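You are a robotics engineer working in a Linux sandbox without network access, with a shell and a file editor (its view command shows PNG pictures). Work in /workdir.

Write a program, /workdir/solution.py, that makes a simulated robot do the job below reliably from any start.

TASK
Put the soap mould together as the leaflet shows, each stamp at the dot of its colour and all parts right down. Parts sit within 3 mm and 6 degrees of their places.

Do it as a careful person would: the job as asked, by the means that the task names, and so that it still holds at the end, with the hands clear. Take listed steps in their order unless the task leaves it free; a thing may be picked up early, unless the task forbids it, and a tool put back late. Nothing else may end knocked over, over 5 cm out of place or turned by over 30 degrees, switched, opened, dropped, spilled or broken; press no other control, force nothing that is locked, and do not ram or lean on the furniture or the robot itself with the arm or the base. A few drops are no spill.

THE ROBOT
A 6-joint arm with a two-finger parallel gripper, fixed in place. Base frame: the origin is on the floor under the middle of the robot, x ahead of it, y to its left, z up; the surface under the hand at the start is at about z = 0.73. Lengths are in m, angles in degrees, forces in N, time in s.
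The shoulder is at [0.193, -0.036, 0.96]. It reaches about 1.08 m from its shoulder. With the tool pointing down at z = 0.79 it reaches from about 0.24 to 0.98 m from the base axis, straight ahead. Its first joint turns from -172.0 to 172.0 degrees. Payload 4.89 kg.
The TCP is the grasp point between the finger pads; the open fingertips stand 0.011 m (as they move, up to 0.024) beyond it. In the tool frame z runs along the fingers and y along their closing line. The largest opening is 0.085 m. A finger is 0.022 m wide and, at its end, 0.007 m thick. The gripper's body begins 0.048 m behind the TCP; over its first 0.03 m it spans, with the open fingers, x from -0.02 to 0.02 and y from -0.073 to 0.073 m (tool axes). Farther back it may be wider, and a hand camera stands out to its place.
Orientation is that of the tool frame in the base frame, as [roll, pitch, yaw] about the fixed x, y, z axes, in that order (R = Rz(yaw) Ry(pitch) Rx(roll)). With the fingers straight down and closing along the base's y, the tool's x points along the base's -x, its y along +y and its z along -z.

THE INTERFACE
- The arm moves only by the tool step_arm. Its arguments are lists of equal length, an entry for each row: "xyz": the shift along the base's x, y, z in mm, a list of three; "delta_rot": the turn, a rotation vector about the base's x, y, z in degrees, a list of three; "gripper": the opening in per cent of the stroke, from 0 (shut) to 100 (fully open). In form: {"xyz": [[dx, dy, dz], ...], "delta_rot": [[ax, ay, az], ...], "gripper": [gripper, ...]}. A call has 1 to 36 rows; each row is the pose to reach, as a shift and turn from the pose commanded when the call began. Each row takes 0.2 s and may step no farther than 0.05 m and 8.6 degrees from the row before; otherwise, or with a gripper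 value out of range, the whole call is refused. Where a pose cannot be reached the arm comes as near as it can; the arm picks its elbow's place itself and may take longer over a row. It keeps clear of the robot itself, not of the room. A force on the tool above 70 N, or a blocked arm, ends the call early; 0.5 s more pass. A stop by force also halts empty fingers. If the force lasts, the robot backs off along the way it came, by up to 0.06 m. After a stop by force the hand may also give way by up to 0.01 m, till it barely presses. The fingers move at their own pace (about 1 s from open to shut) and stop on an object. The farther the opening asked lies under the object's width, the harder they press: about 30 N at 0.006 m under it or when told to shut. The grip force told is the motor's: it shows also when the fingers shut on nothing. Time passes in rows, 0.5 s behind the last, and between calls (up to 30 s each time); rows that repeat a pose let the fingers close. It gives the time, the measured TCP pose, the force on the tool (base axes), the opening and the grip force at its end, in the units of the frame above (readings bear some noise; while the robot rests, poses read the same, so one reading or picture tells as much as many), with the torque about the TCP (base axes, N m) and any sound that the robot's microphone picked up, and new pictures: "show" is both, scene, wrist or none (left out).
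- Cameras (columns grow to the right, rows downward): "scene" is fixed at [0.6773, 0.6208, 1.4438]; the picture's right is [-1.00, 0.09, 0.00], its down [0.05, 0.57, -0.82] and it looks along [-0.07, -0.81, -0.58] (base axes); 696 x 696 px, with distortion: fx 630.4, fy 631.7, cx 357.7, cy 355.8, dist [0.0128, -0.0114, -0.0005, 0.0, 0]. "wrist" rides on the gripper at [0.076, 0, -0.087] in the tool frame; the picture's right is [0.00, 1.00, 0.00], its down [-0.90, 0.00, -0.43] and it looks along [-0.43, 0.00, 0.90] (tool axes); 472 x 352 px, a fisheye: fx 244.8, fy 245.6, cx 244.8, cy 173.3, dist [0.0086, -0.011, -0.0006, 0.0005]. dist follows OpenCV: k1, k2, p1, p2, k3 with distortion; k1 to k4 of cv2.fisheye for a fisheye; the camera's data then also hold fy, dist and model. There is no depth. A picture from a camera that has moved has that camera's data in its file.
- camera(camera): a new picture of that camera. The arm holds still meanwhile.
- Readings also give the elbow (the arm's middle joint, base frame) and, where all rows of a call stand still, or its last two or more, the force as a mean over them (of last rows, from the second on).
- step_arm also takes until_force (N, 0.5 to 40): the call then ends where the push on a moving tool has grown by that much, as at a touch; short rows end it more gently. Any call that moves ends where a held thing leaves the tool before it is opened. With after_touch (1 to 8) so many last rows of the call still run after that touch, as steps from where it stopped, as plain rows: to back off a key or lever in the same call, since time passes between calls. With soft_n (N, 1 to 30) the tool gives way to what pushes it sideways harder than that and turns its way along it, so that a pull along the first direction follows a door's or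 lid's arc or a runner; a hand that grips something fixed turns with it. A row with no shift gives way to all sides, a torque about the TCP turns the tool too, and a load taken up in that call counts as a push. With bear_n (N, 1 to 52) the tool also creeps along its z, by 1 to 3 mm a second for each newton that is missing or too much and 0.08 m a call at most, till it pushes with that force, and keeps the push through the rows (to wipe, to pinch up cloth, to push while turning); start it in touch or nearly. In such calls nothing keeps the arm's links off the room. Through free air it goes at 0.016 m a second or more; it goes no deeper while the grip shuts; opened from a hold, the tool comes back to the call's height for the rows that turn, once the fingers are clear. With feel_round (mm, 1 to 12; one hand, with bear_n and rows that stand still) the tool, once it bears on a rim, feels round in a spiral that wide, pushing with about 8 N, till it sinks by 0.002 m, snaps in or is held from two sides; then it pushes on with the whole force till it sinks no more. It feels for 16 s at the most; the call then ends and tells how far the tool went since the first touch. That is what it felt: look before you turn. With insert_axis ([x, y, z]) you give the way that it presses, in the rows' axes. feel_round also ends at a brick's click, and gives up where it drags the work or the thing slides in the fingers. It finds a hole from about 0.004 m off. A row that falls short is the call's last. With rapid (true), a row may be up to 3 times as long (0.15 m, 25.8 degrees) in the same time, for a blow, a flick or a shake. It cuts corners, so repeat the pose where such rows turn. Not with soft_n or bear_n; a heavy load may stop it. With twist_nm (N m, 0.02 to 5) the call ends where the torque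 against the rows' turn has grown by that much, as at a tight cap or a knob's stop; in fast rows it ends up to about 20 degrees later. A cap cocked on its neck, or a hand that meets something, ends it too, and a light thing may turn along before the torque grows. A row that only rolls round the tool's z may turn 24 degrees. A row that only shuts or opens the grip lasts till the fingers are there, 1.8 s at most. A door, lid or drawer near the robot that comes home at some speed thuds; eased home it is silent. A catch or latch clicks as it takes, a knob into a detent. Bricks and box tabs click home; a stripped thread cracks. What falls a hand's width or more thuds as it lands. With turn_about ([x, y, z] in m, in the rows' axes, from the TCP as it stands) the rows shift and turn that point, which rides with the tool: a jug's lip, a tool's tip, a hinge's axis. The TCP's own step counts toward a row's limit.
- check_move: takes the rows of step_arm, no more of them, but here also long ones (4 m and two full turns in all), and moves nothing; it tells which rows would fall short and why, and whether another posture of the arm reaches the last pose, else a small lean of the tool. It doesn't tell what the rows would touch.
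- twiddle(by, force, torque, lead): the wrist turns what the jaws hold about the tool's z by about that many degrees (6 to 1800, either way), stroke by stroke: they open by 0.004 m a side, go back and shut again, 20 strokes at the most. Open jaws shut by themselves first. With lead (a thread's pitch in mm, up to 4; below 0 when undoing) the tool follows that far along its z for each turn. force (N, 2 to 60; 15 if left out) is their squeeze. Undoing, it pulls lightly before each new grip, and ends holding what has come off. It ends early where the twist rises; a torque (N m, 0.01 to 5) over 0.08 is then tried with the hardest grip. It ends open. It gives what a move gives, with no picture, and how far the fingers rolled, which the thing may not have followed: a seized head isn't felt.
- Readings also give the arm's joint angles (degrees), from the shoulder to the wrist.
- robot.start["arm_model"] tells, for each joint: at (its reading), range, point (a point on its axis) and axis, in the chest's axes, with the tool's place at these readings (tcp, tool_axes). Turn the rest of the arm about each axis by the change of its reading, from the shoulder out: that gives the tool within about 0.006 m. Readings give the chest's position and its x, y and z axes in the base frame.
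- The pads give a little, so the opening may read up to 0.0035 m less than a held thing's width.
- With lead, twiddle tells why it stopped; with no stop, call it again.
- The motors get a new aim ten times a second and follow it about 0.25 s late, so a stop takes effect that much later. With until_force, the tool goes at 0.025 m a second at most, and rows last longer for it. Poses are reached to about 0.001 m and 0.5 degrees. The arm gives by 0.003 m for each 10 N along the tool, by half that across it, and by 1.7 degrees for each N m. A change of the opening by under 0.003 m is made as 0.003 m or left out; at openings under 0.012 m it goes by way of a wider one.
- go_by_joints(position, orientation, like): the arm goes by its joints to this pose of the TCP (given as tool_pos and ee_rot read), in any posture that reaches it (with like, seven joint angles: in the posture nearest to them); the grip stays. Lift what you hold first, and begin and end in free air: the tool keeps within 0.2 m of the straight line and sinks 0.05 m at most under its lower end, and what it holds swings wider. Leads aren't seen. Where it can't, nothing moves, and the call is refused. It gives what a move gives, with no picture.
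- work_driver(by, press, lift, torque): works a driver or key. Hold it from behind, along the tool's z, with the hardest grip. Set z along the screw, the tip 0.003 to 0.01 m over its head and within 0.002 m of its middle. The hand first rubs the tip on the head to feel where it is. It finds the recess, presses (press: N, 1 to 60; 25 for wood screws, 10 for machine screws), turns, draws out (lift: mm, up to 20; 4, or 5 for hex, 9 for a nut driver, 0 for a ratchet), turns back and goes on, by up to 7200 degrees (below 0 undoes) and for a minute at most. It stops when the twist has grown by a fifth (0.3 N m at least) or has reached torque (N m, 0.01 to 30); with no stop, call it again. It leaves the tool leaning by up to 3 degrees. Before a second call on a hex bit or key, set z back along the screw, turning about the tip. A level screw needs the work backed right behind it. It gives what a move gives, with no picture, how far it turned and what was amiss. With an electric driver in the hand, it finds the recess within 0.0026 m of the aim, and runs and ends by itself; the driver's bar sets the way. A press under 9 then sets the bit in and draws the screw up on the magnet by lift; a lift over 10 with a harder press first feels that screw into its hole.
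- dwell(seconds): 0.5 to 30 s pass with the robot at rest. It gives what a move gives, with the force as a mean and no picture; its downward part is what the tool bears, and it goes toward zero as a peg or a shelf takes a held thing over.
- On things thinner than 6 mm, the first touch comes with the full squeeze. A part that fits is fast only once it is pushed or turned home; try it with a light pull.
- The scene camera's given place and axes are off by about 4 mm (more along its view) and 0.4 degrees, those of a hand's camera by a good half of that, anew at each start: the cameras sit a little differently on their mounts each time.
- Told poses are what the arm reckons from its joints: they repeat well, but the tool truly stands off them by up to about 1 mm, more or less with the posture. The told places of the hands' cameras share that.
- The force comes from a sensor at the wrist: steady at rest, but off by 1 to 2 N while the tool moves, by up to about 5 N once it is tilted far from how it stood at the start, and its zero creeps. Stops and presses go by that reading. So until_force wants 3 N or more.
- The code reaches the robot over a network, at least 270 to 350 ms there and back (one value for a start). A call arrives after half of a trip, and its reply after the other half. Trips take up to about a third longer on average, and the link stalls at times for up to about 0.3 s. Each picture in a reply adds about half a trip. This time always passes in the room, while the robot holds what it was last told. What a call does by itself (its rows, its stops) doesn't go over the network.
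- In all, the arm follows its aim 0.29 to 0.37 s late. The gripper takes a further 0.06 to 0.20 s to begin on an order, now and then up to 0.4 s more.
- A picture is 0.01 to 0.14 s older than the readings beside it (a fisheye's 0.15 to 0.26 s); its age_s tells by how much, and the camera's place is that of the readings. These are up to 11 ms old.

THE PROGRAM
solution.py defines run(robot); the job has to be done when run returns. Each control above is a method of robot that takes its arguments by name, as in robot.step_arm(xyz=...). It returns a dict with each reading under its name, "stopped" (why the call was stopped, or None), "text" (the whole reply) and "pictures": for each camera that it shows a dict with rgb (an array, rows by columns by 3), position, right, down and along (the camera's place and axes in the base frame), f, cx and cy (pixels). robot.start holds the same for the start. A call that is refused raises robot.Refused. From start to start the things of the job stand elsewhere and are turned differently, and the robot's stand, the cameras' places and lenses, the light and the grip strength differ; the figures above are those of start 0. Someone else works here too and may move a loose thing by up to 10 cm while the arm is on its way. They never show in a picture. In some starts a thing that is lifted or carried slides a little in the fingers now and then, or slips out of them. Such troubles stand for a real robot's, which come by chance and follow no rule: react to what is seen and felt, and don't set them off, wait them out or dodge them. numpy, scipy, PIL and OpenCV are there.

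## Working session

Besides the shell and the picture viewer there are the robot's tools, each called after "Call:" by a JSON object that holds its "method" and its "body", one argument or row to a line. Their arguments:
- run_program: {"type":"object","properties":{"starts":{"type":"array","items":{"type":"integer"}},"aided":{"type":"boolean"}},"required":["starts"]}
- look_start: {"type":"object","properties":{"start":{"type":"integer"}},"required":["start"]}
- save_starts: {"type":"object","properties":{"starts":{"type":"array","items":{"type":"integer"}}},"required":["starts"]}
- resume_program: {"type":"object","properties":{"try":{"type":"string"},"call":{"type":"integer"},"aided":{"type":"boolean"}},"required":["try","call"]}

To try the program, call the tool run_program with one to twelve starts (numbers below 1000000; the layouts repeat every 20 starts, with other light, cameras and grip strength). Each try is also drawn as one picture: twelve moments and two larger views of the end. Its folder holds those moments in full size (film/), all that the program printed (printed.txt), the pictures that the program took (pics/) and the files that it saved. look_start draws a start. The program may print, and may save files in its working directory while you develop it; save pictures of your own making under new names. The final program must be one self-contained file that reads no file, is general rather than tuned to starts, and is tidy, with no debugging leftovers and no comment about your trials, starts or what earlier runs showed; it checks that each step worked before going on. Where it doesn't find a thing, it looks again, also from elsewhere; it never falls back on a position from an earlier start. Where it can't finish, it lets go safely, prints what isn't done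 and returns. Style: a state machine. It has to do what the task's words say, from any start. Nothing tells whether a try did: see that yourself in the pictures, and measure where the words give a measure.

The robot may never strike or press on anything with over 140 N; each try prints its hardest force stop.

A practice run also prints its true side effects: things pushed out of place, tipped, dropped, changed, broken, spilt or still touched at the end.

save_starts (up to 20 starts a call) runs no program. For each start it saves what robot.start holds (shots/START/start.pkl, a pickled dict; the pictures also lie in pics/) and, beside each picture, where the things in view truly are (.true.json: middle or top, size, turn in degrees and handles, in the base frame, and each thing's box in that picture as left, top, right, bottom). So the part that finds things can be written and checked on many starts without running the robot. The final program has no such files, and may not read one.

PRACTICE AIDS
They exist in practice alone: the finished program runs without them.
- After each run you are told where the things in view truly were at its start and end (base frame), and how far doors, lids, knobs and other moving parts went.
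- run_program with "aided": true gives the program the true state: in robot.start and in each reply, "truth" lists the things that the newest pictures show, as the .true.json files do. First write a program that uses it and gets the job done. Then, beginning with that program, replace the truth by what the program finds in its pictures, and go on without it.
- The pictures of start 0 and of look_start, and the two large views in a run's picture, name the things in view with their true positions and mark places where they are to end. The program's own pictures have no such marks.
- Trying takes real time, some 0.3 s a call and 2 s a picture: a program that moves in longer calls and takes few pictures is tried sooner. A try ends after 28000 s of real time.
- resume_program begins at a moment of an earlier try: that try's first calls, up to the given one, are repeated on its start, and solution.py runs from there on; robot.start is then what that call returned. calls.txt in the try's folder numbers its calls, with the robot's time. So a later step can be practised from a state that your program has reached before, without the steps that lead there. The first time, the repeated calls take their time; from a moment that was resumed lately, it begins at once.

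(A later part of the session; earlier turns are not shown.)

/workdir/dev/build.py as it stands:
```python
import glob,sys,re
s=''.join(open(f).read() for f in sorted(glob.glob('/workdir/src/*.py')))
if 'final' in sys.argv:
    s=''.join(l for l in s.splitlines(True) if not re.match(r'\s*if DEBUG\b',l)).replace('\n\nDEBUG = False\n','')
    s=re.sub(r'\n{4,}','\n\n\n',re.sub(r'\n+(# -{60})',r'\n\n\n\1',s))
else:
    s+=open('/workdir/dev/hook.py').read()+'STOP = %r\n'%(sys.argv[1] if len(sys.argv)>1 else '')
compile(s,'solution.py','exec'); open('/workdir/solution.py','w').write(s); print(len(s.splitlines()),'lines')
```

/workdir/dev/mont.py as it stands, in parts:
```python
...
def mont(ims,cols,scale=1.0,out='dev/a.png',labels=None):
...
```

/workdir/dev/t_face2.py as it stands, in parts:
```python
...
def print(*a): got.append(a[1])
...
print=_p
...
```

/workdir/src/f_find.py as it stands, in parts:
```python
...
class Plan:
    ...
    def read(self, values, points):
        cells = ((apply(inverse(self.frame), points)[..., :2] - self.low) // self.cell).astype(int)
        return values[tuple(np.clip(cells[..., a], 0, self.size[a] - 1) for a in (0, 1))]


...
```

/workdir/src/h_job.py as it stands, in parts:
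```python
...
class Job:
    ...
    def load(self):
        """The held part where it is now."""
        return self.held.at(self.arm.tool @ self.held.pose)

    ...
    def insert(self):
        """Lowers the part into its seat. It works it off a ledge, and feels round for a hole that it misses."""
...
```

Call:
{"method": "run_program", "body": {
  "starts": [110,111,112,113,114,115,116,117,118,119]
}}

```text
start 110: the program ran to its end; ended at 2041 s after 856 calls; force stops 0; side effects: none; picture: runs/026_start110/film.png
truly, at the start (base frame, m): soap mould bed middle [0.665, -0.325, 0.741], turned -135.0 degrees; purple soap stamp middle [0.374, -0.522, 0.749], turned -45.0 degrees; green soap stamp middle [0.378, -0.335, 0.74], turned 148.0 degrees; yellow soap stamp middle [0.465, -0.371, 0.744], turned 29.0 degrees; pink soap stamp middle [0.284, -0.448, 0.746], turned 47.0 degrees; long mould wall middle [0.943, 0.06, 0.752], turned 143.0 degrees; short mould wall middle [0.6, -0.199, 0.75], turned 168.0 degrees; brass yoke middle [0.827, -0.316, 0.746], turned 113.0 degrees; long mould wall middle [0.88, -0.067, 0.764], turned -45.0 degrees; short mould wall middle [0.765, -0.045, 0.762], turned 46.0 degrees; brass yoke middle [0.956, -0.21, 0.752], turned -154.0 degrees; white divider middle [0.509, -0.502, 0.77], turned -135.0 degrees; white divider middle [0.463, -0.548, 0.77], turned -135.0 degrees; white divider middle [0.417, -0.594, 0.77], turned -135.0 degrees; red locking pin middle [0.577, -0.547, 0.777], turned -135.0 degrees; red locking pin middle [0.539, -0.585, 0.777], turned -135.0 degrees
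truly, at the end (base frame, m): soap mould bed middle [0.66, -0.32, 0.741], turned -134.0 degrees; purple soap stamp middle [0.71, -0.268, 0.754], turned 46.0 degrees; green soap stamp middle [0.676, -0.302, 0.754], turned -134.0 degrees; yellow soap stamp middle [0.643, -0.337, 0.754], turned 46.0 degrees; pink soap stamp middle [0.611, -0.372, 0.754], turned 47.0 degrees; long mould wall middle [0.686, -0.345, 0.769], turned 46.0 degrees; short mould wall middle [0.591, -0.392, 0.772], turned -134.0 degrees; brass yoke middle [0.592, -0.392, 0.786], turned 46.0 degrees; long mould wall middle [0.634, -0.295, 0.769], turned -134.0 degrees; short mould wall middle [0.73, -0.248, 0.772], turned 46.0 degrees; brass yoke middle [0.73, -0.248, 0.786], turned 46.0 degrees; white divider middle [0.627, -0.354, 0.78], turned -134.0 degrees; white divider middle [0.66, -0.32, 0.78], turned -134.0 degrees; white divider middle [0.694, -0.285, 0.78], turned 46.0 degrees; red locking pin middle [0.772, -0.255, 0.773], turned -108.0 degrees; red locking pin middle [0.549, -0.384, 0.773], turned -141.0 degrees
insert: the green stamp slipped out of the fingers
carry: the divider slipped out of the fingers
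pick: the fingers did not get there (stopped in row 12: the force on the tool changed by as much as was asked; the commanded pose now lies on the row's line, as far along as the tool got)
inspect: no way to take the divider as it lies
pick: the fingers did not close on the divider
carry: the yoke slipped out of the fingers
The mould is put together.

start 111: the program ran to its end; ended at 1286 s after 602 calls; force stops 0; side effects: sm side0 on the floor; picture: runs/026_start111/film.png
truly, at the start (base frame, m): soap mould bed middle [0.622, -0.229, 0.741], turned -134.0 degrees; purple soap stamp middle [0.275, -0.504, 0.743], turned 165.0 degrees; green soap stamp middle [0.342, -0.306, 0.749], turned -84.0 degrees; yellow soap stamp middle [0.393, -0.365, 0.749], turned -39.0 degrees; pink soap stamp middle [0.262, -0.408, 0.749], turned -39.0 degrees; long mould wall middle [0.874, 0.174, 0.745], turned 129.0 degrees; short mould wall middle [0.725, 0.053, 0.762], turned 31.0 degrees; brass yoke middle [0.707, 0.01, 0.758], turned -129.0 degrees; long mould wall middle [0.837, 0.059, 0.764], turned -39.0 degrees; short mould wall middle [0.909, -0.147, 0.75], turned -52.0 degrees; brass yoke middle [0.778, -0.26, 0.746], turned 2.0 degrees; white divider middle [0.469, -0.401, 0.77], turned -129.0 degrees; white divider middle [0.428, -0.451, 0.77], turned -129.0 degrees; white divider middle [0.388, -0.502, 0.77], turned -129.0 degrees; red locking pin middle [0.542, -0.439, 0.777], turned -129.0 degrees; red locking pin middle [0.508, -0.481, 0.777], turned -129.0 degrees
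truly, at the end (base frame, m): soap mould bed middle [0.622, -0.229, 0.741], turned -134.0 degrees; purple soap stamp middle [0.672, -0.179, 0.754], turned -135.0 degrees; green soap stamp middle [0.638, -0.212, 0.754], turned -135.0 degrees; yellow soap stamp middle [0.605, -0.247, 0.754], turned 45.0 degrees; pink soap stamp middle [0.572, -0.281, 0.754], turned 45.0 degrees; short mould wall middle [0.725, 0.053, 0.762], turned 31.0 degrees; brass yoke middle [0.707, 0.01, 0.758], turned -129.0 degrees; long mould wall middle [0.596, -0.204, 0.769], turned -135.0 degrees; short mould wall middle [0.921, -0.166, 0.736], turned -134.0 degrees; brass yoke middle [0.778, -0.26, 0.746], turned 2.0 degrees; white divider middle [0.469, -0.401, 0.77], turned -129.0 degrees; white divider middle [0.429, -0.451, 0.77], turned -129.0 degrees; white divider middle [0.388, -0.502, 0.77], turned -129.0 degrees; red locking pin middle [0.542, -0.439, 0.777], turned -129.0 degrees; red locking pin middle [0.508, -0.481, 0.777], turned -129.0 degrees; red locking pin middle [0.474, -0.523, 0.777], turned -129.0 degrees
pick: the long wall is not where it was
carry: the long wall slipped out of the fingers
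carry: the long wall slipped out of the fingers
inspect: the long wall is not where it was
choose: no long wall is in sight
choose: no long wall is in sight
choose: no long wall is in sight
choose: no long wall is in sight
choose: no long wall is in sight
choose: no long wall is in sight
choose: no long wall is in sight
choose: no long wall is in sight
choose: no long wall is in sight
choose: no long wall is in sight
Not done: long wall, pin, pin, pin, pin, short wall, short wall, divider, divider, divider, yoke, yoke

start 112: the program ran to its end; ended at 1573 s after 685 calls; force stops 0; side effects: none; picture: runs/026_start112/film.png
truly, at the start (base frame, m): soap mould bed middle [0.68, -0.486, 0.741], turned -137.0 degrees; purple soap stamp middle [0.339, -0.619, 0.749], turned -70.0 degrees; green soap stamp middle [0.379, -0.497, 0.747], turned 45.0 degrees; yellow soap stamp middle [0.465, -0.575, 0.749], turned 134.0 degrees; pink soap stamp middle [0.27, -0.581, 0.74], turned 115.0 degrees; long mould wall middle [1.015, -0.139, 0.745], turned 117.0 degrees; short mould wall middle [0.872, -0.29, 0.762], turned -65.0 degrees; brass yoke middle [0.79, -0.226, 0.758], turned -157.0 degrees; long mould wall middle [0.899, -0.214, 0.764], turned -45.0 degrees; short mould wall middle [0.828, -0.386, 0.742], turned -135.0 degrees; brass yoke middle [0.683, -0.255, 0.746], turned 50.0 degrees; white divider middle [0.509, -0.643, 0.77], turned -135.0 degrees; white divider middle [0.463, -0.689, 0.77], turned -135.0 degrees; white divider middle [0.417, -0.735, 0.77], turned -135.0 degrees; red locking pin middle [0.577, -0.689, 0.777], turned -135.0 degrees; red locking pin middle [0.539, -0.727, 0.777], turned -135.0 degrees
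truly, at the end (base frame, m): soap mould bed middle [0.68, -0.486, 0.741], turned -137.0 degrees; purple soap stamp middle [0.732, -0.436, 0.754], turned 43.0 degrees; green soap stamp middle [0.697, -0.469, 0.754], turned -137.0 degrees; yellow soap stamp middle [0.662, -0.502, 0.754], turned -138.0 degrees; pink soap stamp middle [0.627, -0.535, 0.754], turned -137.0 degrees; long mould wall middle [0.704, -0.512, 0.769], turned 43.0 degrees; short mould wall middle [0.607, -0.554, 0.772], turned -137.0 degrees; brass yoke middle [0.607, -0.554, 0.786], turned -137.0 degrees; long mould wall middle [0.656, -0.459, 0.769], turned -137.0 degrees; short mould wall middle [0.753, -0.418, 0.772], turned -137.0 degrees; brass yoke middle [0.753, -0.418, 0.786], turned 42.0 degrees; white divider middle [0.645, -0.519, 0.78], turned -137.0 degrees; white divider middle [0.68, -0.486, 0.78], turned -137.0 degrees; white divider middle [0.715, -0.453, 0.78], turned -137.0 degrees; red locking pin middle [0.565, -0.544, 0.774], turned -135.0 degrees; red locking pin middle [0.795, -0.428, 0.773], turned -114.0 degrees
verify: the long wall may not sit right
The mould is put together.

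start 113: the program ran to its end; ended at 1500 s after 643 calls; force stops 0; side effects: none; picture: runs/026_start113/film.png
truly, at the start (base frame, m): soap mould bed middle [0.715, -0.304, 0.741], turned -137.0 degrees; purple soap stamp middle [0.334, -0.566, 0.74], turned -25.0 degrees; green soap stamp middle [0.382, -0.335, 0.74], turned 119.0 degrees; yellow soap stamp middle [0.469, -0.438, 0.749], turned -47.0 degrees; pink soap stamp middle [0.284, -0.486, 0.746], turned -5.0 degrees; long mould wall middle [1.032, 0.051, 0.738], turned 122.0 degrees; short mould wall middle [0.821, -0.009, 0.762], turned -135.0 degrees; brass yoke middle [0.801, -0.094, 0.752], turned 3.0 degrees; long mould wall middle [0.913, -0.017, 0.764], turned -45.0 degrees; short mould wall middle [0.942, -0.223, 0.757], turned -167.0 degrees; brass yoke middle [0.697, -0.107, 0.746], turned 132.0 degrees; white divider middle [0.54, -0.484, 0.77], turned -137.0 degrees; white divider middle [0.492, -0.528, 0.77], turned -137.0 degrees; white divider middle [0.445, -0.573, 0.77], turned -137.0 degrees; red locking pin middle [0.606, -0.531, 0.777], turned -137.0 degrees; red locking pin middle [0.567, -0.568, 0.777], turned -137.0 degrees
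truly, at the end (base frame, m): soap mould bed middle [0.715, -0.304, 0.741], turned -137.0 degrees; purple soap stamp middle [0.768, -0.255, 0.754], turned 43.0 degrees; green soap stamp middle [0.732, -0.287, 0.754], turned -137.0 degrees; yellow soap stamp middle [0.697, -0.321, 0.754], turned 43.0 degrees; pink soap stamp middle [0.663, -0.354, 0.754], turned 44.0 degrees; long mould wall middle [0.74, -0.33, 0.769], turned 43.0 degrees; short mould wall middle [0.788, -0.235, 0.772], turned -137.0 degrees; brass yoke middle [0.789, -0.236, 0.786], turned 43.0 degrees; long mould wall middle [0.691, -0.278, 0.769], turned -137.0 degrees; short mould wall middle [0.642, -0.372, 0.772], turned -137.0 degrees; brass yoke middle [0.643, -0.372, 0.786], turned 43.0 degrees; white divider middle [0.68, -0.336, 0.78], turned -136.0 degrees; white divider middle [0.716, -0.304, 0.78], turned -137.0 degrees; white divider middle [0.751, -0.271, 0.78], turned -137.0 degrees; red locking pin middle [0.6, -0.363, 0.773], turned -110.0 degrees; red locking pin middle [0.83, -0.245, 0.773], turned -115.0 degrees
The mould is put together.

start 114: the program ran to its end; ended at 1308 s after 579 calls; force stops 0; side effects: none; picture: runs/026_start114/film.png
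truly, at the start (base frame, m): soap mould bed middle [0.584, -0.313, 0.741], turned -136.0 degrees; purple soap stamp middle [0.283, -0.659, 0.74], turned -64.0 degrees; green soap stamp middle [0.287, -0.448, 0.749], turned -48.0 degrees; yellow soap stamp middle [0.362, -0.473, 0.749], turned -44.0 degrees; pink soap stamp middle [0.168, -0.526, 0.743], turned -151.0 degrees; long mould wall middle [0.875, 0.024, 0.762], turned -78.0 degrees; short mould wall middle [0.62, -0.109, 0.756], turned 132.0 degrees; brass yoke middle [0.679, -0.058, 0.758], turned -119.0 degrees; long mould wall middle [0.817, -0.062, 0.764], turned -48.0 degrees; short mould wall middle [0.668, -0.432, 0.75], turned -73.0 degrees; brass yoke middle [0.72, -0.175, 0.758], turned -131.0 degrees; white divider middle [0.435, -0.515, 0.77], turned -134.0 degrees; white divider middle [0.39, -0.562, 0.77], turned -134.0 degrees; white divider middle [0.344, -0.609, 0.77], turned -134.0 degrees; red locking pin middle [0.503, -0.56, 0.777], turned -134.0 degrees; red locking pin middle [0.466, -0.598, 0.777], turned -134.0 degrees
truly, at the end (base frame, m): soap mould bed middle [0.584, -0.313, 0.741], turned -136.0 degrees; purple soap stamp middle [0.635, -0.263, 0.754], turned 44.0 degrees; green soap stamp middle [0.6, -0.296, 0.754], turned 44.0 degrees; yellow soap stamp middle [0.566, -0.33, 0.754], turned 44.0 degrees; pink soap stamp middle [0.532, -0.364, 0.754], turned -136.0 degrees; long mould wall middle [0.559, -0.287, 0.769], turned -136.0 degrees; short mould wall middle [0.655, -0.243, 0.772], turned 44.0 degrees; brass yoke middle [0.655, -0.243, 0.786], turned -136.0 degrees; long mould wall middle [0.608, -0.339, 0.769], turned 44.0 degrees; short mould wall middle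 [0.512, -0.383, 0.772], turned -136.0 degrees; brass yoke middle [0.512, -0.383, 0.786], turned -136.0 degrees; white divider middle [0.549, -0.346, 0.78], turned -136.0 degrees; white divider middle [0.584, -0.313, 0.78], turned -136.0 degrees; white divider middle [0.618, -0.28, 0.78], turned -136.0 degrees; red locking pin middle [0.47, -0.374, 0.773], turned -113.0 degrees; red locking pin middle [0.647, -0.201, 0.773], turned -86.0 degrees
The mould is put together.

start 115: the program ran to its end; ended at 1691 s after 701 calls; force stops 0; side effects: none; picture: runs/026_start115/film.png
truly, at the start (base frame, m): soap mould bed middle [0.691, -0.361, 0.741], turned -140.0 degrees; purple soap stamp middle [0.326, -0.594, 0.743], turned -122.0 degrees; green soap stamp middle [0.396, -0.433, 0.749], turned -81.0 degrees; yellow soap stamp middle [0.473, -0.493, 0.749], turned -45.0 degrees; pink soap stamp middle [0.359, -0.507, 0.749], turned -45.0 degrees; long mould wall middle [0.986, -0.009, 0.761], turned 173.0 degrees; short mould wall middle [0.732, -0.182, 0.736], turned 176.0 degrees; brass yoke middle [0.964, -0.29, 0.746], turned 121.0 degrees; long mould wall middle [0.916, -0.102, 0.764], turned -45.0 degrees; short mould wall middle [0.896, -0.212, 0.762], turned -120.0 degrees; brass yoke middle [0.893, -0.394, 0.746], turned -9.0 degrees; white divider middle [0.545, -0.537, 0.77], turned -135.0 degrees; white divider middle [0.499, -0.583, 0.77], turned -135.0 degrees; white divider middle [0.453, -0.629, 0.77], turned -135.0 degrees; red locking pin middle [0.613, -0.582, 0.777], turned -135.0 degrees; red locking pin middle [0.574, -0.621, 0.777], turned -135.0 degrees
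truly, at the end (base frame, m): soap mould bed middle [0.691, -0.361, 0.741], turned -140.0 degrees; purple soap stamp middle [0.747, -0.316, 0.754], turned -140.0 degrees; green soap stamp middle [0.71, -0.347, 0.754], turned -140.0 degrees; yellow soap stamp middle [0.674, -0.377, 0.754], turned 40.0 degrees; pink soap stamp middle [0.636, -0.407, 0.754], turned 39.0 degrees; long mould wall middle [0.715, -0.39, 0.769], turned 40.0 degrees; short mould wall middle [0.768, -0.299, 0.772], turned 40.0 degrees; brass yoke middle [0.768, -0.298, 0.786], turned -140.0 degrees; long mould wall middle [0.668, -0.334, 0.769], turned -140.0 degrees; short mould wall middle [0.614, -0.426, 0.772], turned -140.0 degrees; brass yoke middle [0.615, -0.426, 0.786], turned 40.0 degrees; white divider middle [0.654, -0.393, 0.78], turned -141.0 degrees; white divider middle [0.691, -0.362, 0.78], turned -141.0 degrees; white divider middle [0.729, -0.332, 0.78], turned -140.0 degrees; red locking pin middle [0.573, -0.413, 0.773], turned -130.0 degrees; red locking pin middle [0.81, -0.31, 0.773], turned -91.0 degrees
verify: the divider may not sit right
verify: the divider may not sit right
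the short wall may not sit right
final_check: the mould may not be complete
The mould is put together.

start 116: the program ran to its end; ended at 1254 s after 583 calls; force stops 0; side effects: none; picture: runs/026_start116/film.png
truly, at the start (base frame, m): soap mould bed middle [0.667, -0.39, 0.741], turned -132.0 degrees; purple soap stamp middle [0.309, -0.667, 0.745], turned 1.0 degrees; green soap stamp middle [0.452, -0.483, 0.749], turned 17.0 degrees; yellow soap stamp middle [0.377, -0.595, 0.749], turned -152.0 degrees; pink soap stamp middle [0.29, -0.536, 0.749], turned 107.0 degrees; long mould wall middle [0.986, -0.081, 0.761], turned 105.0 degrees; short mould wall middle [0.824, -0.199, 0.762], turned -13.0 degrees; brass yoke middle [0.719, -0.178, 0.752], turned -29.0 degrees; long mould wall middle [0.88, -0.138, 0.764], turned -45.0 degrees; short mould wall middle [0.799, -0.474, 0.75], turned -151.0 degrees; brass yoke middle [0.868, -0.411, 0.746], turned -174.0 degrees; white divider middle [0.5, -0.59, 0.77], turned -136.0 degrees; white divider middle [0.453, -0.636, 0.77], turned -136.0 degrees; white divider middle [0.407, -0.681, 0.77], turned -136.0 degrees; red locking pin middle [0.567, -0.636, 0.777], turned -136.0 degrees; red locking pin middle [0.529, -0.674, 0.777], turned -136.0 degrees
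truly, at the end (base frame, m): soap mould bed middle [0.667, -0.39, 0.741], turned -132.0 degrees; purple soap stamp middle [0.714, -0.337, 0.754], turned 48.0 degrees; green soap stamp middle [0.683, -0.372, 0.754], turned 48.0 degrees; yellow soap stamp middle [0.651, -0.408, 0.754], turned -132.0 degrees; pink soap stamp middle [0.619, -0.444, 0.754], turned 48.0 degrees; long mould wall middle [0.693, -0.414, 0.769], turned 48.0 degrees; short mould wall middle [0.599, -0.465, 0.772], turned 48.0 degrees; brass yoke middle [0.6, -0.465, 0.786], turned -132.0 degrees; long mould wall middle [0.639, -0.366, 0.769], turned -132.0 degrees; short mould wall middle [0.733, -0.316, 0.772], turned -132.0 degrees; brass yoke middle [0.733, -0.315, 0.786], turned -132.0 degrees; white divider middle [0.634, -0.426, 0.78], turned -132.0 degrees; white divider middle [0.666, -0.391, 0.78], turned -132.0 degrees; white divider middle [0.698, -0.355, 0.78], turned -132.0 degrees; red locking pin middle [0.611, -0.507, 0.773], turned -123.0 degrees; red locking pin middle [0.722, -0.274, 0.773], turned -100.0 degrees
The mould is put together.

start 117: the program ran to its end; ended at 1479 s after 626 calls; force stops 0; side effects: none; picture: runs/026_start117/film.png
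truly, at the start (base frame, m): soap mould bed middle [0.57, -0.379, 0.741], turned -143.0 degrees; purple soap stamp middle [0.219, -0.631, 0.743], turned -152.0 degrees; green soap stamp middle [0.258, -0.441, 0.749], turned 133.0 degrees; yellow soap stamp middle [0.331, -0.493, 0.749], turned -45.0 degrees; pink soap stamp middle [0.163, -0.561, 0.746], turned -156.0 degrees; long mould wall middle [0.824, -0.083, 0.764], turned 137.0 degrees; short mould wall middle [0.713, -0.157, 0.762], turned 153.0 degrees; brass yoke middle [0.64, -0.121, 0.758], turned -136.0 degrees; long mould wall middle [0.775, -0.088, 0.764], turned -46.0 degrees; short mould wall middle [0.712, -0.269, 0.736], turned -128.0 degrees; brass yoke middle [0.761, -0.391, 0.746], turned 82.0 degrees; white divider middle [0.403, -0.537, 0.77], turned -135.0 degrees; white divider middle [0.357, -0.583, 0.77], turned -135.0 degrees; white divider middle [0.311, -0.629, 0.77], turned -135.0 degrees; red locking pin middle [0.471, -0.582, 0.777], turned -135.0 degrees; red locking pin middle [0.433, -0.621, 0.777], turned -135.0 degrees
truly, at the end (base frame, m): soap mould bed middle [0.57, -0.379, 0.741], turned -143.0 degrees; purple soap stamp middle [0.627, -0.336, 0.754], turned -143.0 degrees; green soap stamp middle [0.589, -0.365, 0.754], turned -143.0 degrees; yellow soap stamp middle [0.55, -0.394, 0.754], turned 37.0 degrees; pink soap stamp middle [0.512, -0.423, 0.754], turned -143.0 degrees; long mould wall middle [0.591, -0.408, 0.769], turned 37.0 degrees; short mould wall middle [0.49, -0.44, 0.772], turned 37.0 degrees; brass yoke middle [0.649, -0.319, 0.786], turned -143.0 degrees; long mould wall middle [0.548, -0.351, 0.769], turned -143.0 degrees; short mould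 wall middle [0.649, -0.319, 0.772], turned -143.0 degrees; brass yoke middle [0.491, -0.44, 0.786], turned 37.0 degrees; white divider middle [0.532, -0.408, 0.78], turned -143.0 degrees; white divider middle [0.569, -0.379, 0.78], turned -143.0 degrees; white divider middle [0.608, -0.35, 0.78], turned -143.0 degrees; red locking pin middle [0.493, -0.483, 0.773], turned -123.0 degrees; red locking pin middle [0.45, -0.426, 0.773], turned -131.0 degrees
The mould is put together.

start 118: the program ran to its end; ended at 1662 s after 701 calls; force stops 0; side effects: none; picture: runs/026_start118/film.png
truly, at the start (base frame, m): soap mould bed middle [0.765, -0.374, 0.741], turned -135.0 degrees; purple soap stamp middle [0.433, -0.666, 0.737], turned 96.0 degrees; green soap stamp middle [0.434, -0.464, 0.749], turned -72.0 degrees; yellow soap stamp middle [0.502, -0.524, 0.749], turned 151.0 degrees; pink soap stamp middle [0.405, -0.564, 0.749], turned 162.0 degrees; long mould wall middle [1.073, 0.015, 0.76], turned -87.0 degrees; short mould wall middle [0.891, -0.072, 0.762], turned 42.0 degrees; brass yoke middle [0.899, -0.152, 0.758], turned 52.0 degrees; long mould wall middle [0.986, -0.102, 0.764], turned -45.0 degrees; short mould wall middle [1.057, -0.265, 0.75], turned -59.0 degrees; brass yoke middle [0.788, -0.169, 0.752], turned 166.0 degrees; white divider middle [0.615, -0.537, 0.77], turned -135.0 degrees; white divider middle [0.569, -0.583, 0.77], turned -135.0 degrees; white divider middle [0.524, -0.629, 0.77], turned -135.0 degrees; red locking pin middle [0.683, -0.582, 0.777], turned -135.0 degrees; red locking pin middle [0.645, -0.621, 0.777], turned -135.0 degrees
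truly, at the end (base frame, m): soap mould bed middle [0.765, -0.374, 0.741], turned -135.0 degrees; purple soap stamp middle [0.815, -0.324, 0.754], turned -135.0 degrees; green soap stamp middle [0.782, -0.358, 0.754], turned 45.0 degrees; yellow soap stamp middle [0.747, -0.392, 0.754], turned -135.0 degrees; pink soap stamp middle [0.714, -0.425, 0.754], turned -135.0 degrees; long mould wall middle [0.79, -0.4, 0.769], turned 45.0 degrees; short mould wall middle [0.835, -0.304, 0.772], turned 45.0 degrees; brass yoke middle [0.835, -0.304, 0.786], turned 45.0 degrees; long mould wall middle [0.74, -0.349, 0.769], turned -135.0 degrees; short mould wall middle [0.694, -0.445, 0.772], turned 45.0 degrees; brass yoke middle [0.694, -0.444, 0.786], turned -135.0 degrees; white divider middle [0.731, -0.408, 0.78], turned -135.0 degrees; white divider middle [0.765, -0.374, 0.78], turned -135.0 degrees; white divider middle [0.799, -0.34, 0.78], turned -135.0 degrees; red locking pin middle [0.878, -0.312, 0.773], turned -102.0 degrees; red locking pin middle [0.702, -0.487, 0.773], turned -103.0 degrees
carry: the short wall slipped out of the fingers
The mould is put together.

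start 119: the program ran to its end; ended at 1592 s after 654 calls; force stops 0; side effects: none; picture: runs/026_start119/film.png
truly, at the start (base frame, m): soap mould bed middle [0.735, -0.325, 0.741], turned -135.0 degrees; purple soap stamp middle [0.39, -0.588, 0.745], turned 161.0 degrees; green soap stamp middle [0.406, -0.451, 0.749], turned 145.0 degrees; yellow soap stamp middle [0.479, -0.402, 0.749], turned -15.0 degrees; pink soap stamp middle [0.314, -0.502, 0.746], turned 111.0 degrees; long mould wall middle [1.039, 0.035, 0.752], turned 150.0 degrees; short mould wall middle [0.831, -0.057, 0.762], turned 39.0 degrees; brass yoke middle [0.825, -0.096, 0.758], turned -137.0 degrees; long mould wall middle [0.961, -0.066, 0.764], turned -47.0 degrees; short mould wall middle [0.729, -0.185, 0.75], turned -81.0 degrees; brass yoke middle [1.014, -0.24, 0.736], turned -34.0 degrees; white divider middle [0.582, -0.51, 0.77], turned -136.0 degrees; white divider middle [0.536, -0.555, 0.77], turned -136.0 degrees; white divider middle [0.489, -0.6, 0.77], turned -136.0 degrees; red locking pin middle [0.65, -0.556, 0.777], turned -136.0 degrees; red locking pin middle [0.611, -0.594, 0.777], turned -136.0 degrees
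truly, at the end (base frame, m): soap mould bed middle [0.735, -0.325, 0.741], turned -135.0 degrees; purple soap stamp middle [0.786, -0.274, 0.754], turned -135.0 degrees; green soap stamp middle [0.752, -0.308, 0.754], turned -135.0 degrees; yellow soap stamp middle [0.718, -0.342, 0.754], turned 45.0 degrees; pink soap stamp middle [0.684, -0.376, 0.754], turned -135.0 degrees; long mould wall middle [0.761, -0.351, 0.769], turned 45.0 degrees; short mould wall middle [0.807, -0.255, 0.772], turned 45.0 degrees; brass yoke middle [0.807, -0.255, 0.786], turned -135.0 degrees; long mould wall middle [0.71, -0.3, 0.769], turned -135.0 degrees; short mould wall middle [0.665, -0.396, 0.772], turned -135.0 degrees; brass yoke middle [0.665, -0.396, 0.786], turned 45.0 degrees; white divider middle [0.702, -0.36, 0.78], turned -135.0 degrees; white divider middle [0.736, -0.326, 0.78], turned -135.0 degrees; white divider middle [0.77, -0.292, 0.78], turned -135.0 degrees; red locking pin middle [0.849, -0.263, 0.773], turned -113.0 degrees; red locking pin middle [0.673, -0.438, 0.773], turned -111.0 degrees
The mould is put together.
```

```bash
cd /workdir; ls runs/026_start111 runs/026_start111/film; ls runs/026_start111/pics | wc -l; sed -n 1,20p runs/026_start111/calls.txt | cut -c1-250
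```

```text
runs/026_start111:
calls.txt
film
film.png
pics
printed.txt
solution.py

runs/026_start111/film:
00_0s.png
01_47s.png
02_115s.png
03_147s.png
04_214s.png
05_300s.png
06_427s.png
07_594s.png
08_824s.png
09_965s.png
10_1130s.png
11_1286s.png
520
1 4.4 s step_arm
2 4.7 s camera
3 11.6 s step_arm
4 11.9 s camera
5 16.7 s step_arm
6 17.1 s camera
7 20.8 s step_arm
8 21.1 s camera
9 27.7 s step_arm
10 28.0 s camera
11 32.1 s step_arm
12 32.4 s camera
13 35.2 s step_arm
14 35.5 s camera
15 38.5 s step_arm
16 38.9 s camera
17 41.8 s step_arm
18 42.1 s camera
19 44.6 s step_arm
20 44.9 s camera
```

View /workdir/runs/026_start111/film.png

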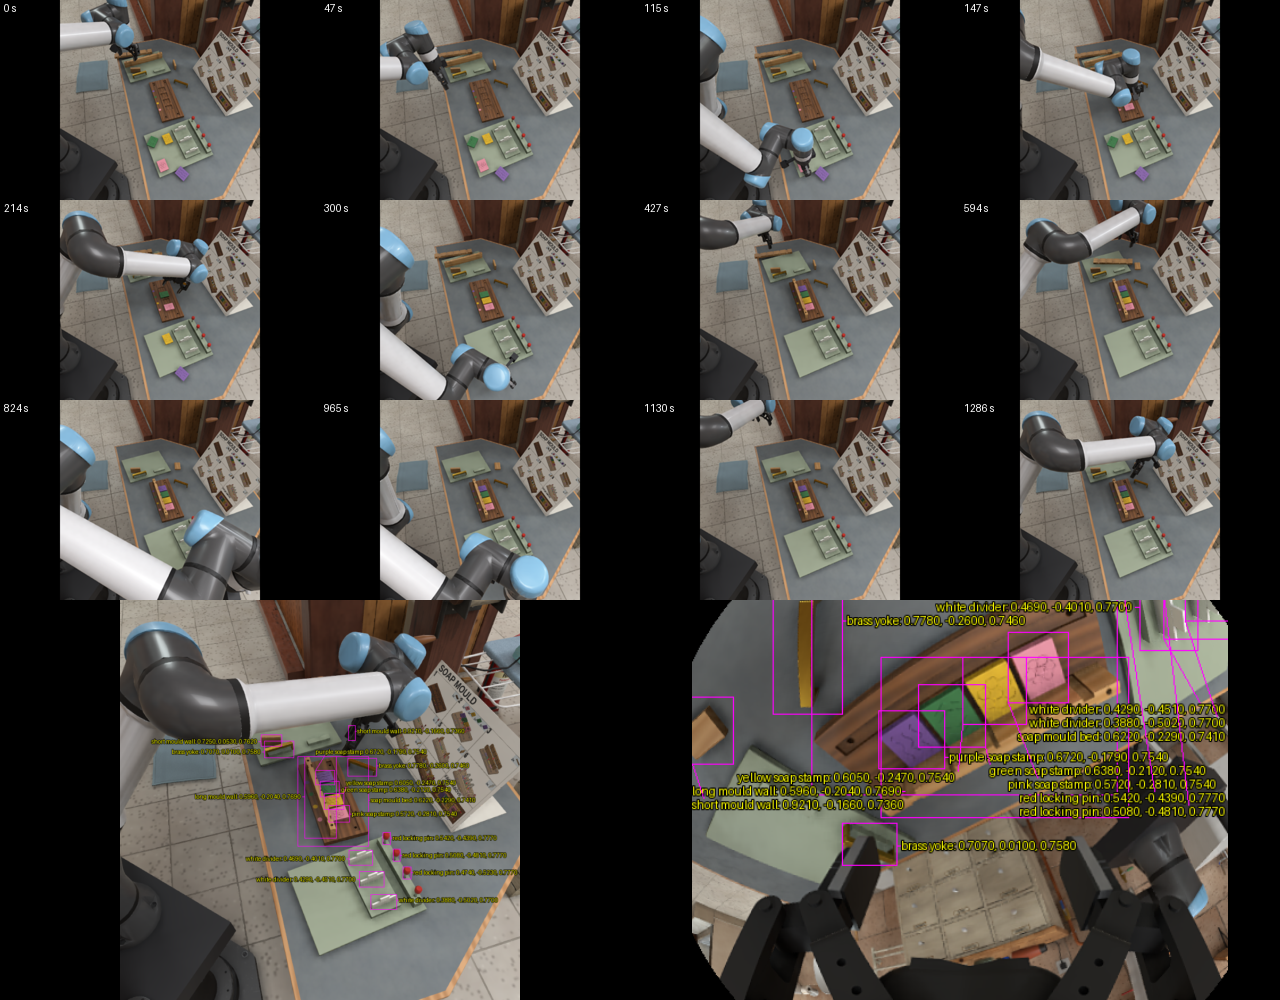

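```bash
cd /workdir; awk '$2>400 && $2<740' runs/026_start111/calls.txt | cut -c1-100 | paste - - - - | column -t | head -70; ls runs/026_start111/pics | head -6; cat dev/mont.py; cat runs/026_start111/pics/$(ls runs/026_start111/pics | grep json | sed -n 20p)
```

```text
000_scene.json
000_scene.png
000_wrist.json
000_wrist.png
002_wrist.json
002_wrist.png
import pickle,sys,cv2,numpy as np
def mont(ims,cols,scale=1.0,out='dev/a.png',labels=None):
    ims=[cv2.resize(np.ascontiguousarray(i),None,fx=scale,fy=scale,interpolation=cv2.INTER_CUBIC if scale>1 else cv2.INTER_AREA) for i in ims]
    h=max(i.shape[0] for i in ims); w=max(i.shape[1] for i in ims)
    rows=(len(ims)+cols-1)//cols
    M=np.zeros((rows*h,cols*w,3),np.uint8)
    for k,i in enumerate(ims):
        if labels: cv2.putText(i,str(labels[k]),(4,16),0,.55,(255,255,0),1)
        M[k//cols*h:k//cols*h+i.shape[0],k%cols*w:k%cols*w+i.shape[1]]=i
    cv2.imwrite(out,M[...,::-1])
{"position": [0.3521, -0.4603, 0.9121], "right": [0.1807, -0.8941, -0.4097], "down": [-0.6928, -0.4114, 0.5923], "along": [-0.6982, 0.1769, -0.6938], "f": 244.8, "cx": 244.8, "cy": 173.3, "fy": 245.6, "dist": [0.0086, -0.011, -0.0006, 0.0005], "model": "fisheye", "age_s": 0.243}bash: column: command not found
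```

```bash
cd /workdir; awk '$2>400 && $2<740 {printf "%s:%s:%s ", $1,$2,substr($4,1,1)}' runs/026_start111/calls.txt; echo; tail -3 runs/026_start111/calls.txt
```

```text
185:400.9:s 186:401.3:c 187:403.1:s 188:404.8:s 189:405.1:c 190:406.4:s 191:408.6:s 192:412.2:s 193:412.5:c 194:415.3:s 195:415.6:c 196:426.8:s 197:427.2:c 198:430.7:s 199:431.1:c 200:433.6:s 201:433.9:c 202:440.9:s 203:441.2:c 204:450.1:s 205:452.0:s 206:460.2:s 207:462.2:s 208:464.9:s 209:465.2:c 210:467.0:s 211:468.8:s 212:474.1:s 213:474.4:c 214:476.7:s 215:477.0:c 216:481.0:s 217:481.3:c 218:484.2:s 219:484.5:c 220:487.4:s 221:487.7:c 222:490.3:s 223:490.6:c 224:493.1:s 225:493.4:c 226:495.9:s 227:496.3:c 228:499.2:s 229:499.5:c 230:502.5:s 231:502.8:c 232:508.4:s 233:508.7:c 234:511.3:s 235:511.6:c 236:530.5:s 237:530.8:c 238:537.1:s 239:537.5:c 240:539.0:s 241:539.3:c 242:546.0:s 243:546.4:c 244:554.5:s 245:556.2:s 246:561.0:s 247:563.6:s 248:563.9:c 249:569.5:s 250:569.7:c 251:574.9:s 252:576.6:s 253:578.6:s 254:578.9:c 255:582.4:s 256:584.5:s 257:586.4:s 258:589.8:s 259:590.1:c 260:593.6:s 261:593.9:c 262:596.2:s 263:596.5:c 264:598.8:s 265:599.1:c 266:602.6:s 267:602.9:c 268:605.4:s 269:605.7:c 270:609.9:s 271:610.2:c 272:614.3:s 273:614.6:c 274:617.3:s 275:617.7:c 276:620.2:s 277:620.5:c 278:625.6:s 279:625.9:c 280:628.4:s 281:628.7:c 282:649.9:s 283:650.2:c 284:652.9:s 285:653.2:c 286:655.7:s 287:656.0:c 288:662.0:s 289:662.3:c 290:671.3:s 291:673.0:s 292:677.2:s 293:679.7:s 294:680.0:c 295:685.4:s 296:685.7:c 297:690.2:s 298:692.0:s 299:693.5:s 300:693.8:c 301:701.1:s 302:706.0:s 303:706.6:c 304:708.5:s 305:711.3:s 306:713.1:s 307:714.8:s 308:716.5:s 309:721.0:s 310:721.3:c 311:724.2:s 312:724.5:c 313:727.3:s 314:734.6:s 315:734.9:c 316:739.1:s 317:739.5:c 
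600 1278.9 s step_arm
601 1279.2 s camera
602 1285.7 s step_arm
```

```bash
cd /workdir; cat > dev/pm.py <<'EOF'
import sys,cv2,json,numpy as np
sys.path.insert(0,'dev')
from mont import mont
run=sys.argv[1]; calls=[int(a) for a in sys.argv[2:]]
ims=[];labs=[]
for c in calls:
    f=f'runs/{run}/pics/{c:03d}_wrist'
    ims.append(cv2.imread(f+'.png')[...,::-1]); j=json.load(open(f+'.json'))
    R=np.array([j['right'],j['down'],j['along']]).T
    E=np.array([[0,1,0],[-.9,0,-.43],[-.43,0,.9]]).T
    T=R@np.linalg.inv(E); p=np.array(j['position'])-T@[.076,0,-.087]
    print(c,np.round(p*1000),'z',np.round(T[:,2],2),'y',np.round(T[:,1],2))
    labs.append(c)
mont(ims,3,1.0,labels=labs)
EOF
python3 dev/pm.py 026_start111 248 250 254 287 289 294 296 300 303 310 312 315
```

```text
[ WARN:0@0.015] global loadsave.cpp:275 findDecoder imread_('runs/026_start111/pics/248_wrist.png'): can't open/read file: check file path/integrity
Traceback (most recent call last):
  File "/workdir/dev/pm.py", line 8, in <module>
    ims.append(cv2.imread(f+'.png')[...,::-1]); j=json.load(open(f+'.json'))
               ~~~~~~~~~~~~~~~~~~~~^^^^^^^^^^
TypeError: 'NoneType' object is not subscriptable
```

View /workdir/dev/a.png

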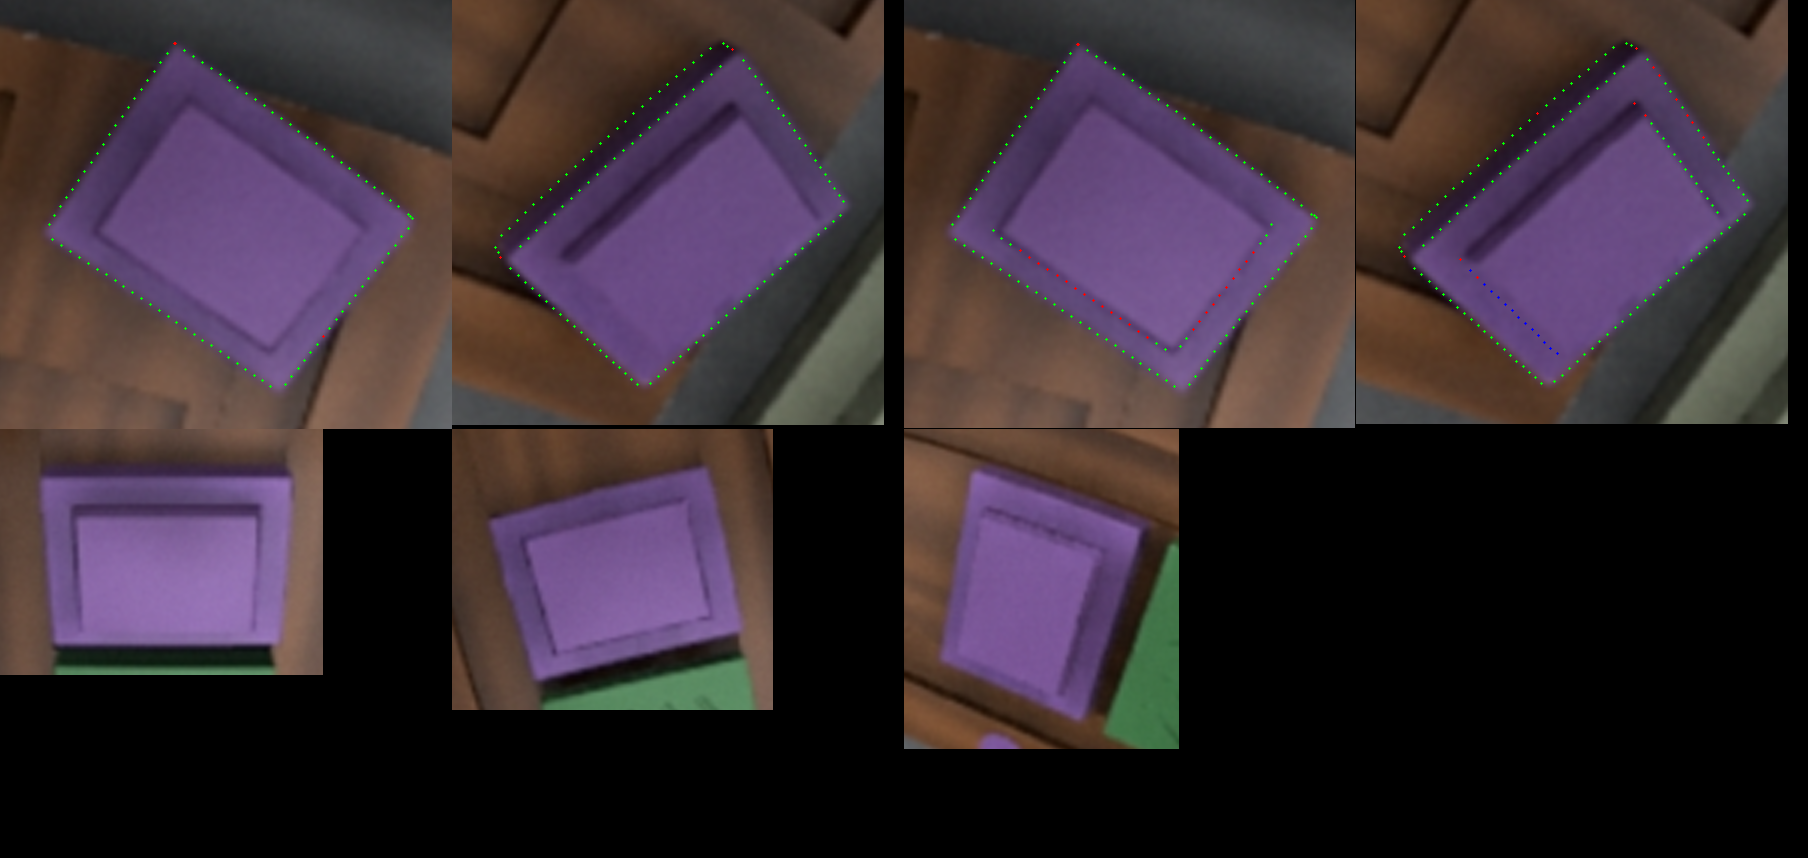

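```bash
cd /workdir; ls runs/026_start111/pics | grep wrist.png | cut -c1-3 | tr '\n' ' '; ls runs/026_start111/pics | tail -4
```

```text
000 002 005 008 010 013 015 018 020 023 025 028 030 033 035 038 040 043 045 052 055 060 064 066 071 074 079 081 084 086 091 093 098 101 104 108 112 116 119 121 123 128 130 135 138 141 145 148 153 155 157 160 166 168 172 176 178 182 185 190 192 194 197 202 205 209 212 214 219 222 226 228 231 233 235 237 244 249 251 253 255 257 259 261 263 266 268 270 272 275 277 279 281 287 289 293 298 301 303 305 307 309 311 313 315 317 320 322 324 326 328 331 336 338 342 346 353 355 358 361 365 370 372 374 376 378 380 382 385 387 389 391 393 395 397 399 401 403 406 408 410 412 414 416 418 420 422 424 426 428 431 433 435 437 439 441 443 445 447 449 451 453 456 458 460 462 464 466 468 470 472 474 476 478 480 483 485 487 489 491 493 495 497 499 501 503 505 507 509 512 514 516 518 520 522 524 526 528 530 532 534 536 538 541 543 545 547 549 551 553 555 557 559 561 563 565 567 569 571 573 576 578 580 582 584 586 588 590 592 594 596 598 600 602 604 608 610 612 614 616 618 620 622 624 626 628 630 632 634 636 638 640 642 645 647 649 651 653 655 653_wrist.json
653_wrist.png
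655_wrist.json
655_wrist.png
```

```bash
cd /workdir; python3 - <<'EOF'
s=open('dev/pm.py').read()
s=s.replace("ims=[];labs=[]","""import glob
cams=[int(l.split()[0]) for l in open(f'runs/{run}/calls.txt') if 'camera' in l]
files=sorted(glob.glob(f'runs/{run}/pics/*_wrist.png'),key=lambda f:int(f.split('/')[-1].split('_')[0]))[1:]
assert len(cams)==len(files),(len(cams),len(files))
F=dict(zip(cams,files))
calls=[cams[c] if c<0 else c for c in calls]
ims=[];labs=[]""").replace("f=f'runs/{run}/pics/{c:03d}_wrist'","f=F[c][:-4]")
open('dev/pm.py','w').write(s)
EOF
python3 dev/pm.py 026_start111 248 250 254 287 289 294 296 300 303 310 312 315
```

```text
248 [926. 209. 798.] z [ 0.24 -0.44 -0.87] y [0.88 0.47 0.  ]
250 [937. 189. 759.] z [ 0.24 -0.44 -0.87] y [0.88 0.47 0.  ]
254 [896. 119. 857.] z [ 0.23 -0.44 -0.87] y [ 0.88  0.48 -0.  ]
287 [908.  -5. 829.] z [ 0.24 -0.   -0.97] y [ 0.  1. -0.]
289 [847. -23. 831.] z [-0.34 -0.33 -0.88] y [ 0.71 -0.71 -0.  ]
294 [883. -30. 809.] z [-0.22  0.45 -0.87] y [0.89 0.46 0.01]
296 [872.  -9. 771.] z [-0.23  0.45 -0.87] y [ 0.89  0.46 -0.  ]
300 [872.  -9. 857.] z [-0.23  0.45 -0.87] y [ 0.89  0.46 -0.  ]
303 [ 238. -530.  899.] z [ 0.22 -0.84 -0.5 ] y [ 0.97  0.25 -0.  ]
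310 [ 241. -576. 1031.] z [ 0.17 -0.17 -0.97] y [0.96 0.27 0.12]
312 [ 311. -589. 1002.] z [-0.47  0.   -0.88] y [ 0.76  0.5  -0.41]
315 [ 310. -530.  903.] z [-0.84 -0.23 -0.5 ] y [ 0.26 -0.97  0.  ]
```

View /workdir/dev/a.png

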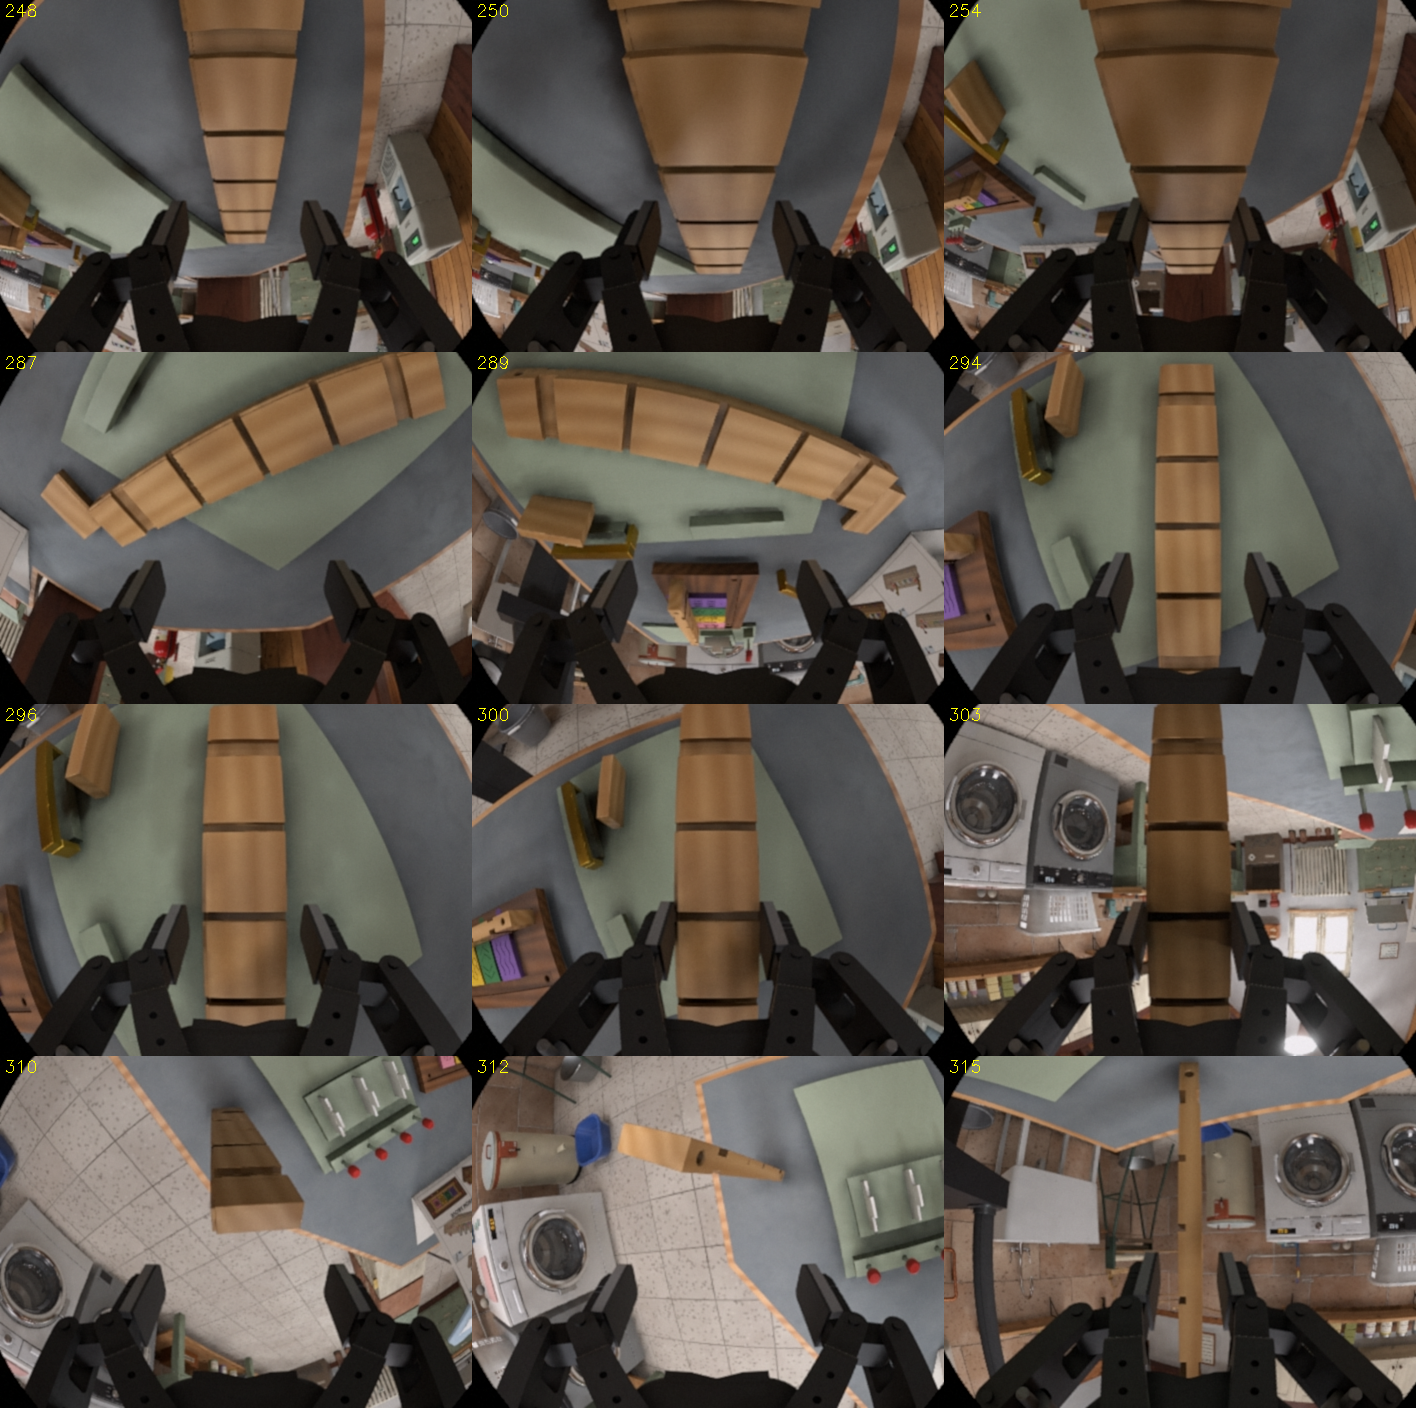

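```bash
cd /workdir; awk '$2>735 && $2<840 {printf "%s:%s:%s ", $1,$2,substr($4,1,1)}' runs/026_start111/calls.txt; echo; python3 dev/pm.py 026_start111 $(awk '$2>735 && $2<775 && $4=="camera" {print $1}' runs/026_start111/calls.txt | head -9)
```

```text
316:739.1:s 317:739.5:c 318:742.5:s 319:744.3:s 320:746.3:s 321:746.6:c 322:749.5:s 323:751.4:s 324:753.7:s 325:759.4:s 326:759.7:c 327:762.6:s 328:762.9:c 329:765.4:s 330:765.7:c 331:768.6:s 332:769.0:c 333:772.0:s 334:772.4:c 335:774.6:s 336:774.9:c 337:777.7:s 338:778.0:c 339:780.7:s 340:781.0:c 341:783.7:s 342:784.0:c 343:787.1:s 344:787.5:c 345:791.9:s 346:792.1:c 347:796.2:s 348:796.6:c 349:807.2:s 350:807.6:c 351:810.5:s 352:810.7:c 353:813.8:s 354:814.1:c 355:816.2:s 356:816.5:c 357:821.0:s 358:821.3:c 359:824.4:s 360:824.8:c 361:830.9:s 362:831.2:c 363:833.4:s 364:833.7:c 365:836.4:s 366:836.8:c 367:839.7:s 
317 [ 273. -540.  880.] z [-0.84 -0.23 -0.5 ] y [ 0.26 -0.97  0.  ]
321 [ 334. -489.  978.] z [-0.84 -0.22 -0.5 ] y [ 0.26 -0.97 -0.  ]
326 [ 113. -612.  957.] z [ 0.17  0.17 -0.97] y [ 0.95 -0.27  0.12]
328 [ 158. -373.  966.] z [-0.01 -0.24 -0.97] y [ 1.    0.   -0.01]
330 [ 347. -470.  957.] z [-0.17  0.17 -0.97] y [ 0.96  0.27 -0.12]
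332 [ 594. -485.  956.] z [-0.    0.24 -0.97] y [0.87 0.48 0.12]
334 [ 466. -216.  964.] z [ 0.24 -0.   -0.97] y [0.84 0.5  0.21]
336 [ 629. -253.  961.] z [ 0.17  0.17 -0.97] y [0.69 0.68 0.24]
```

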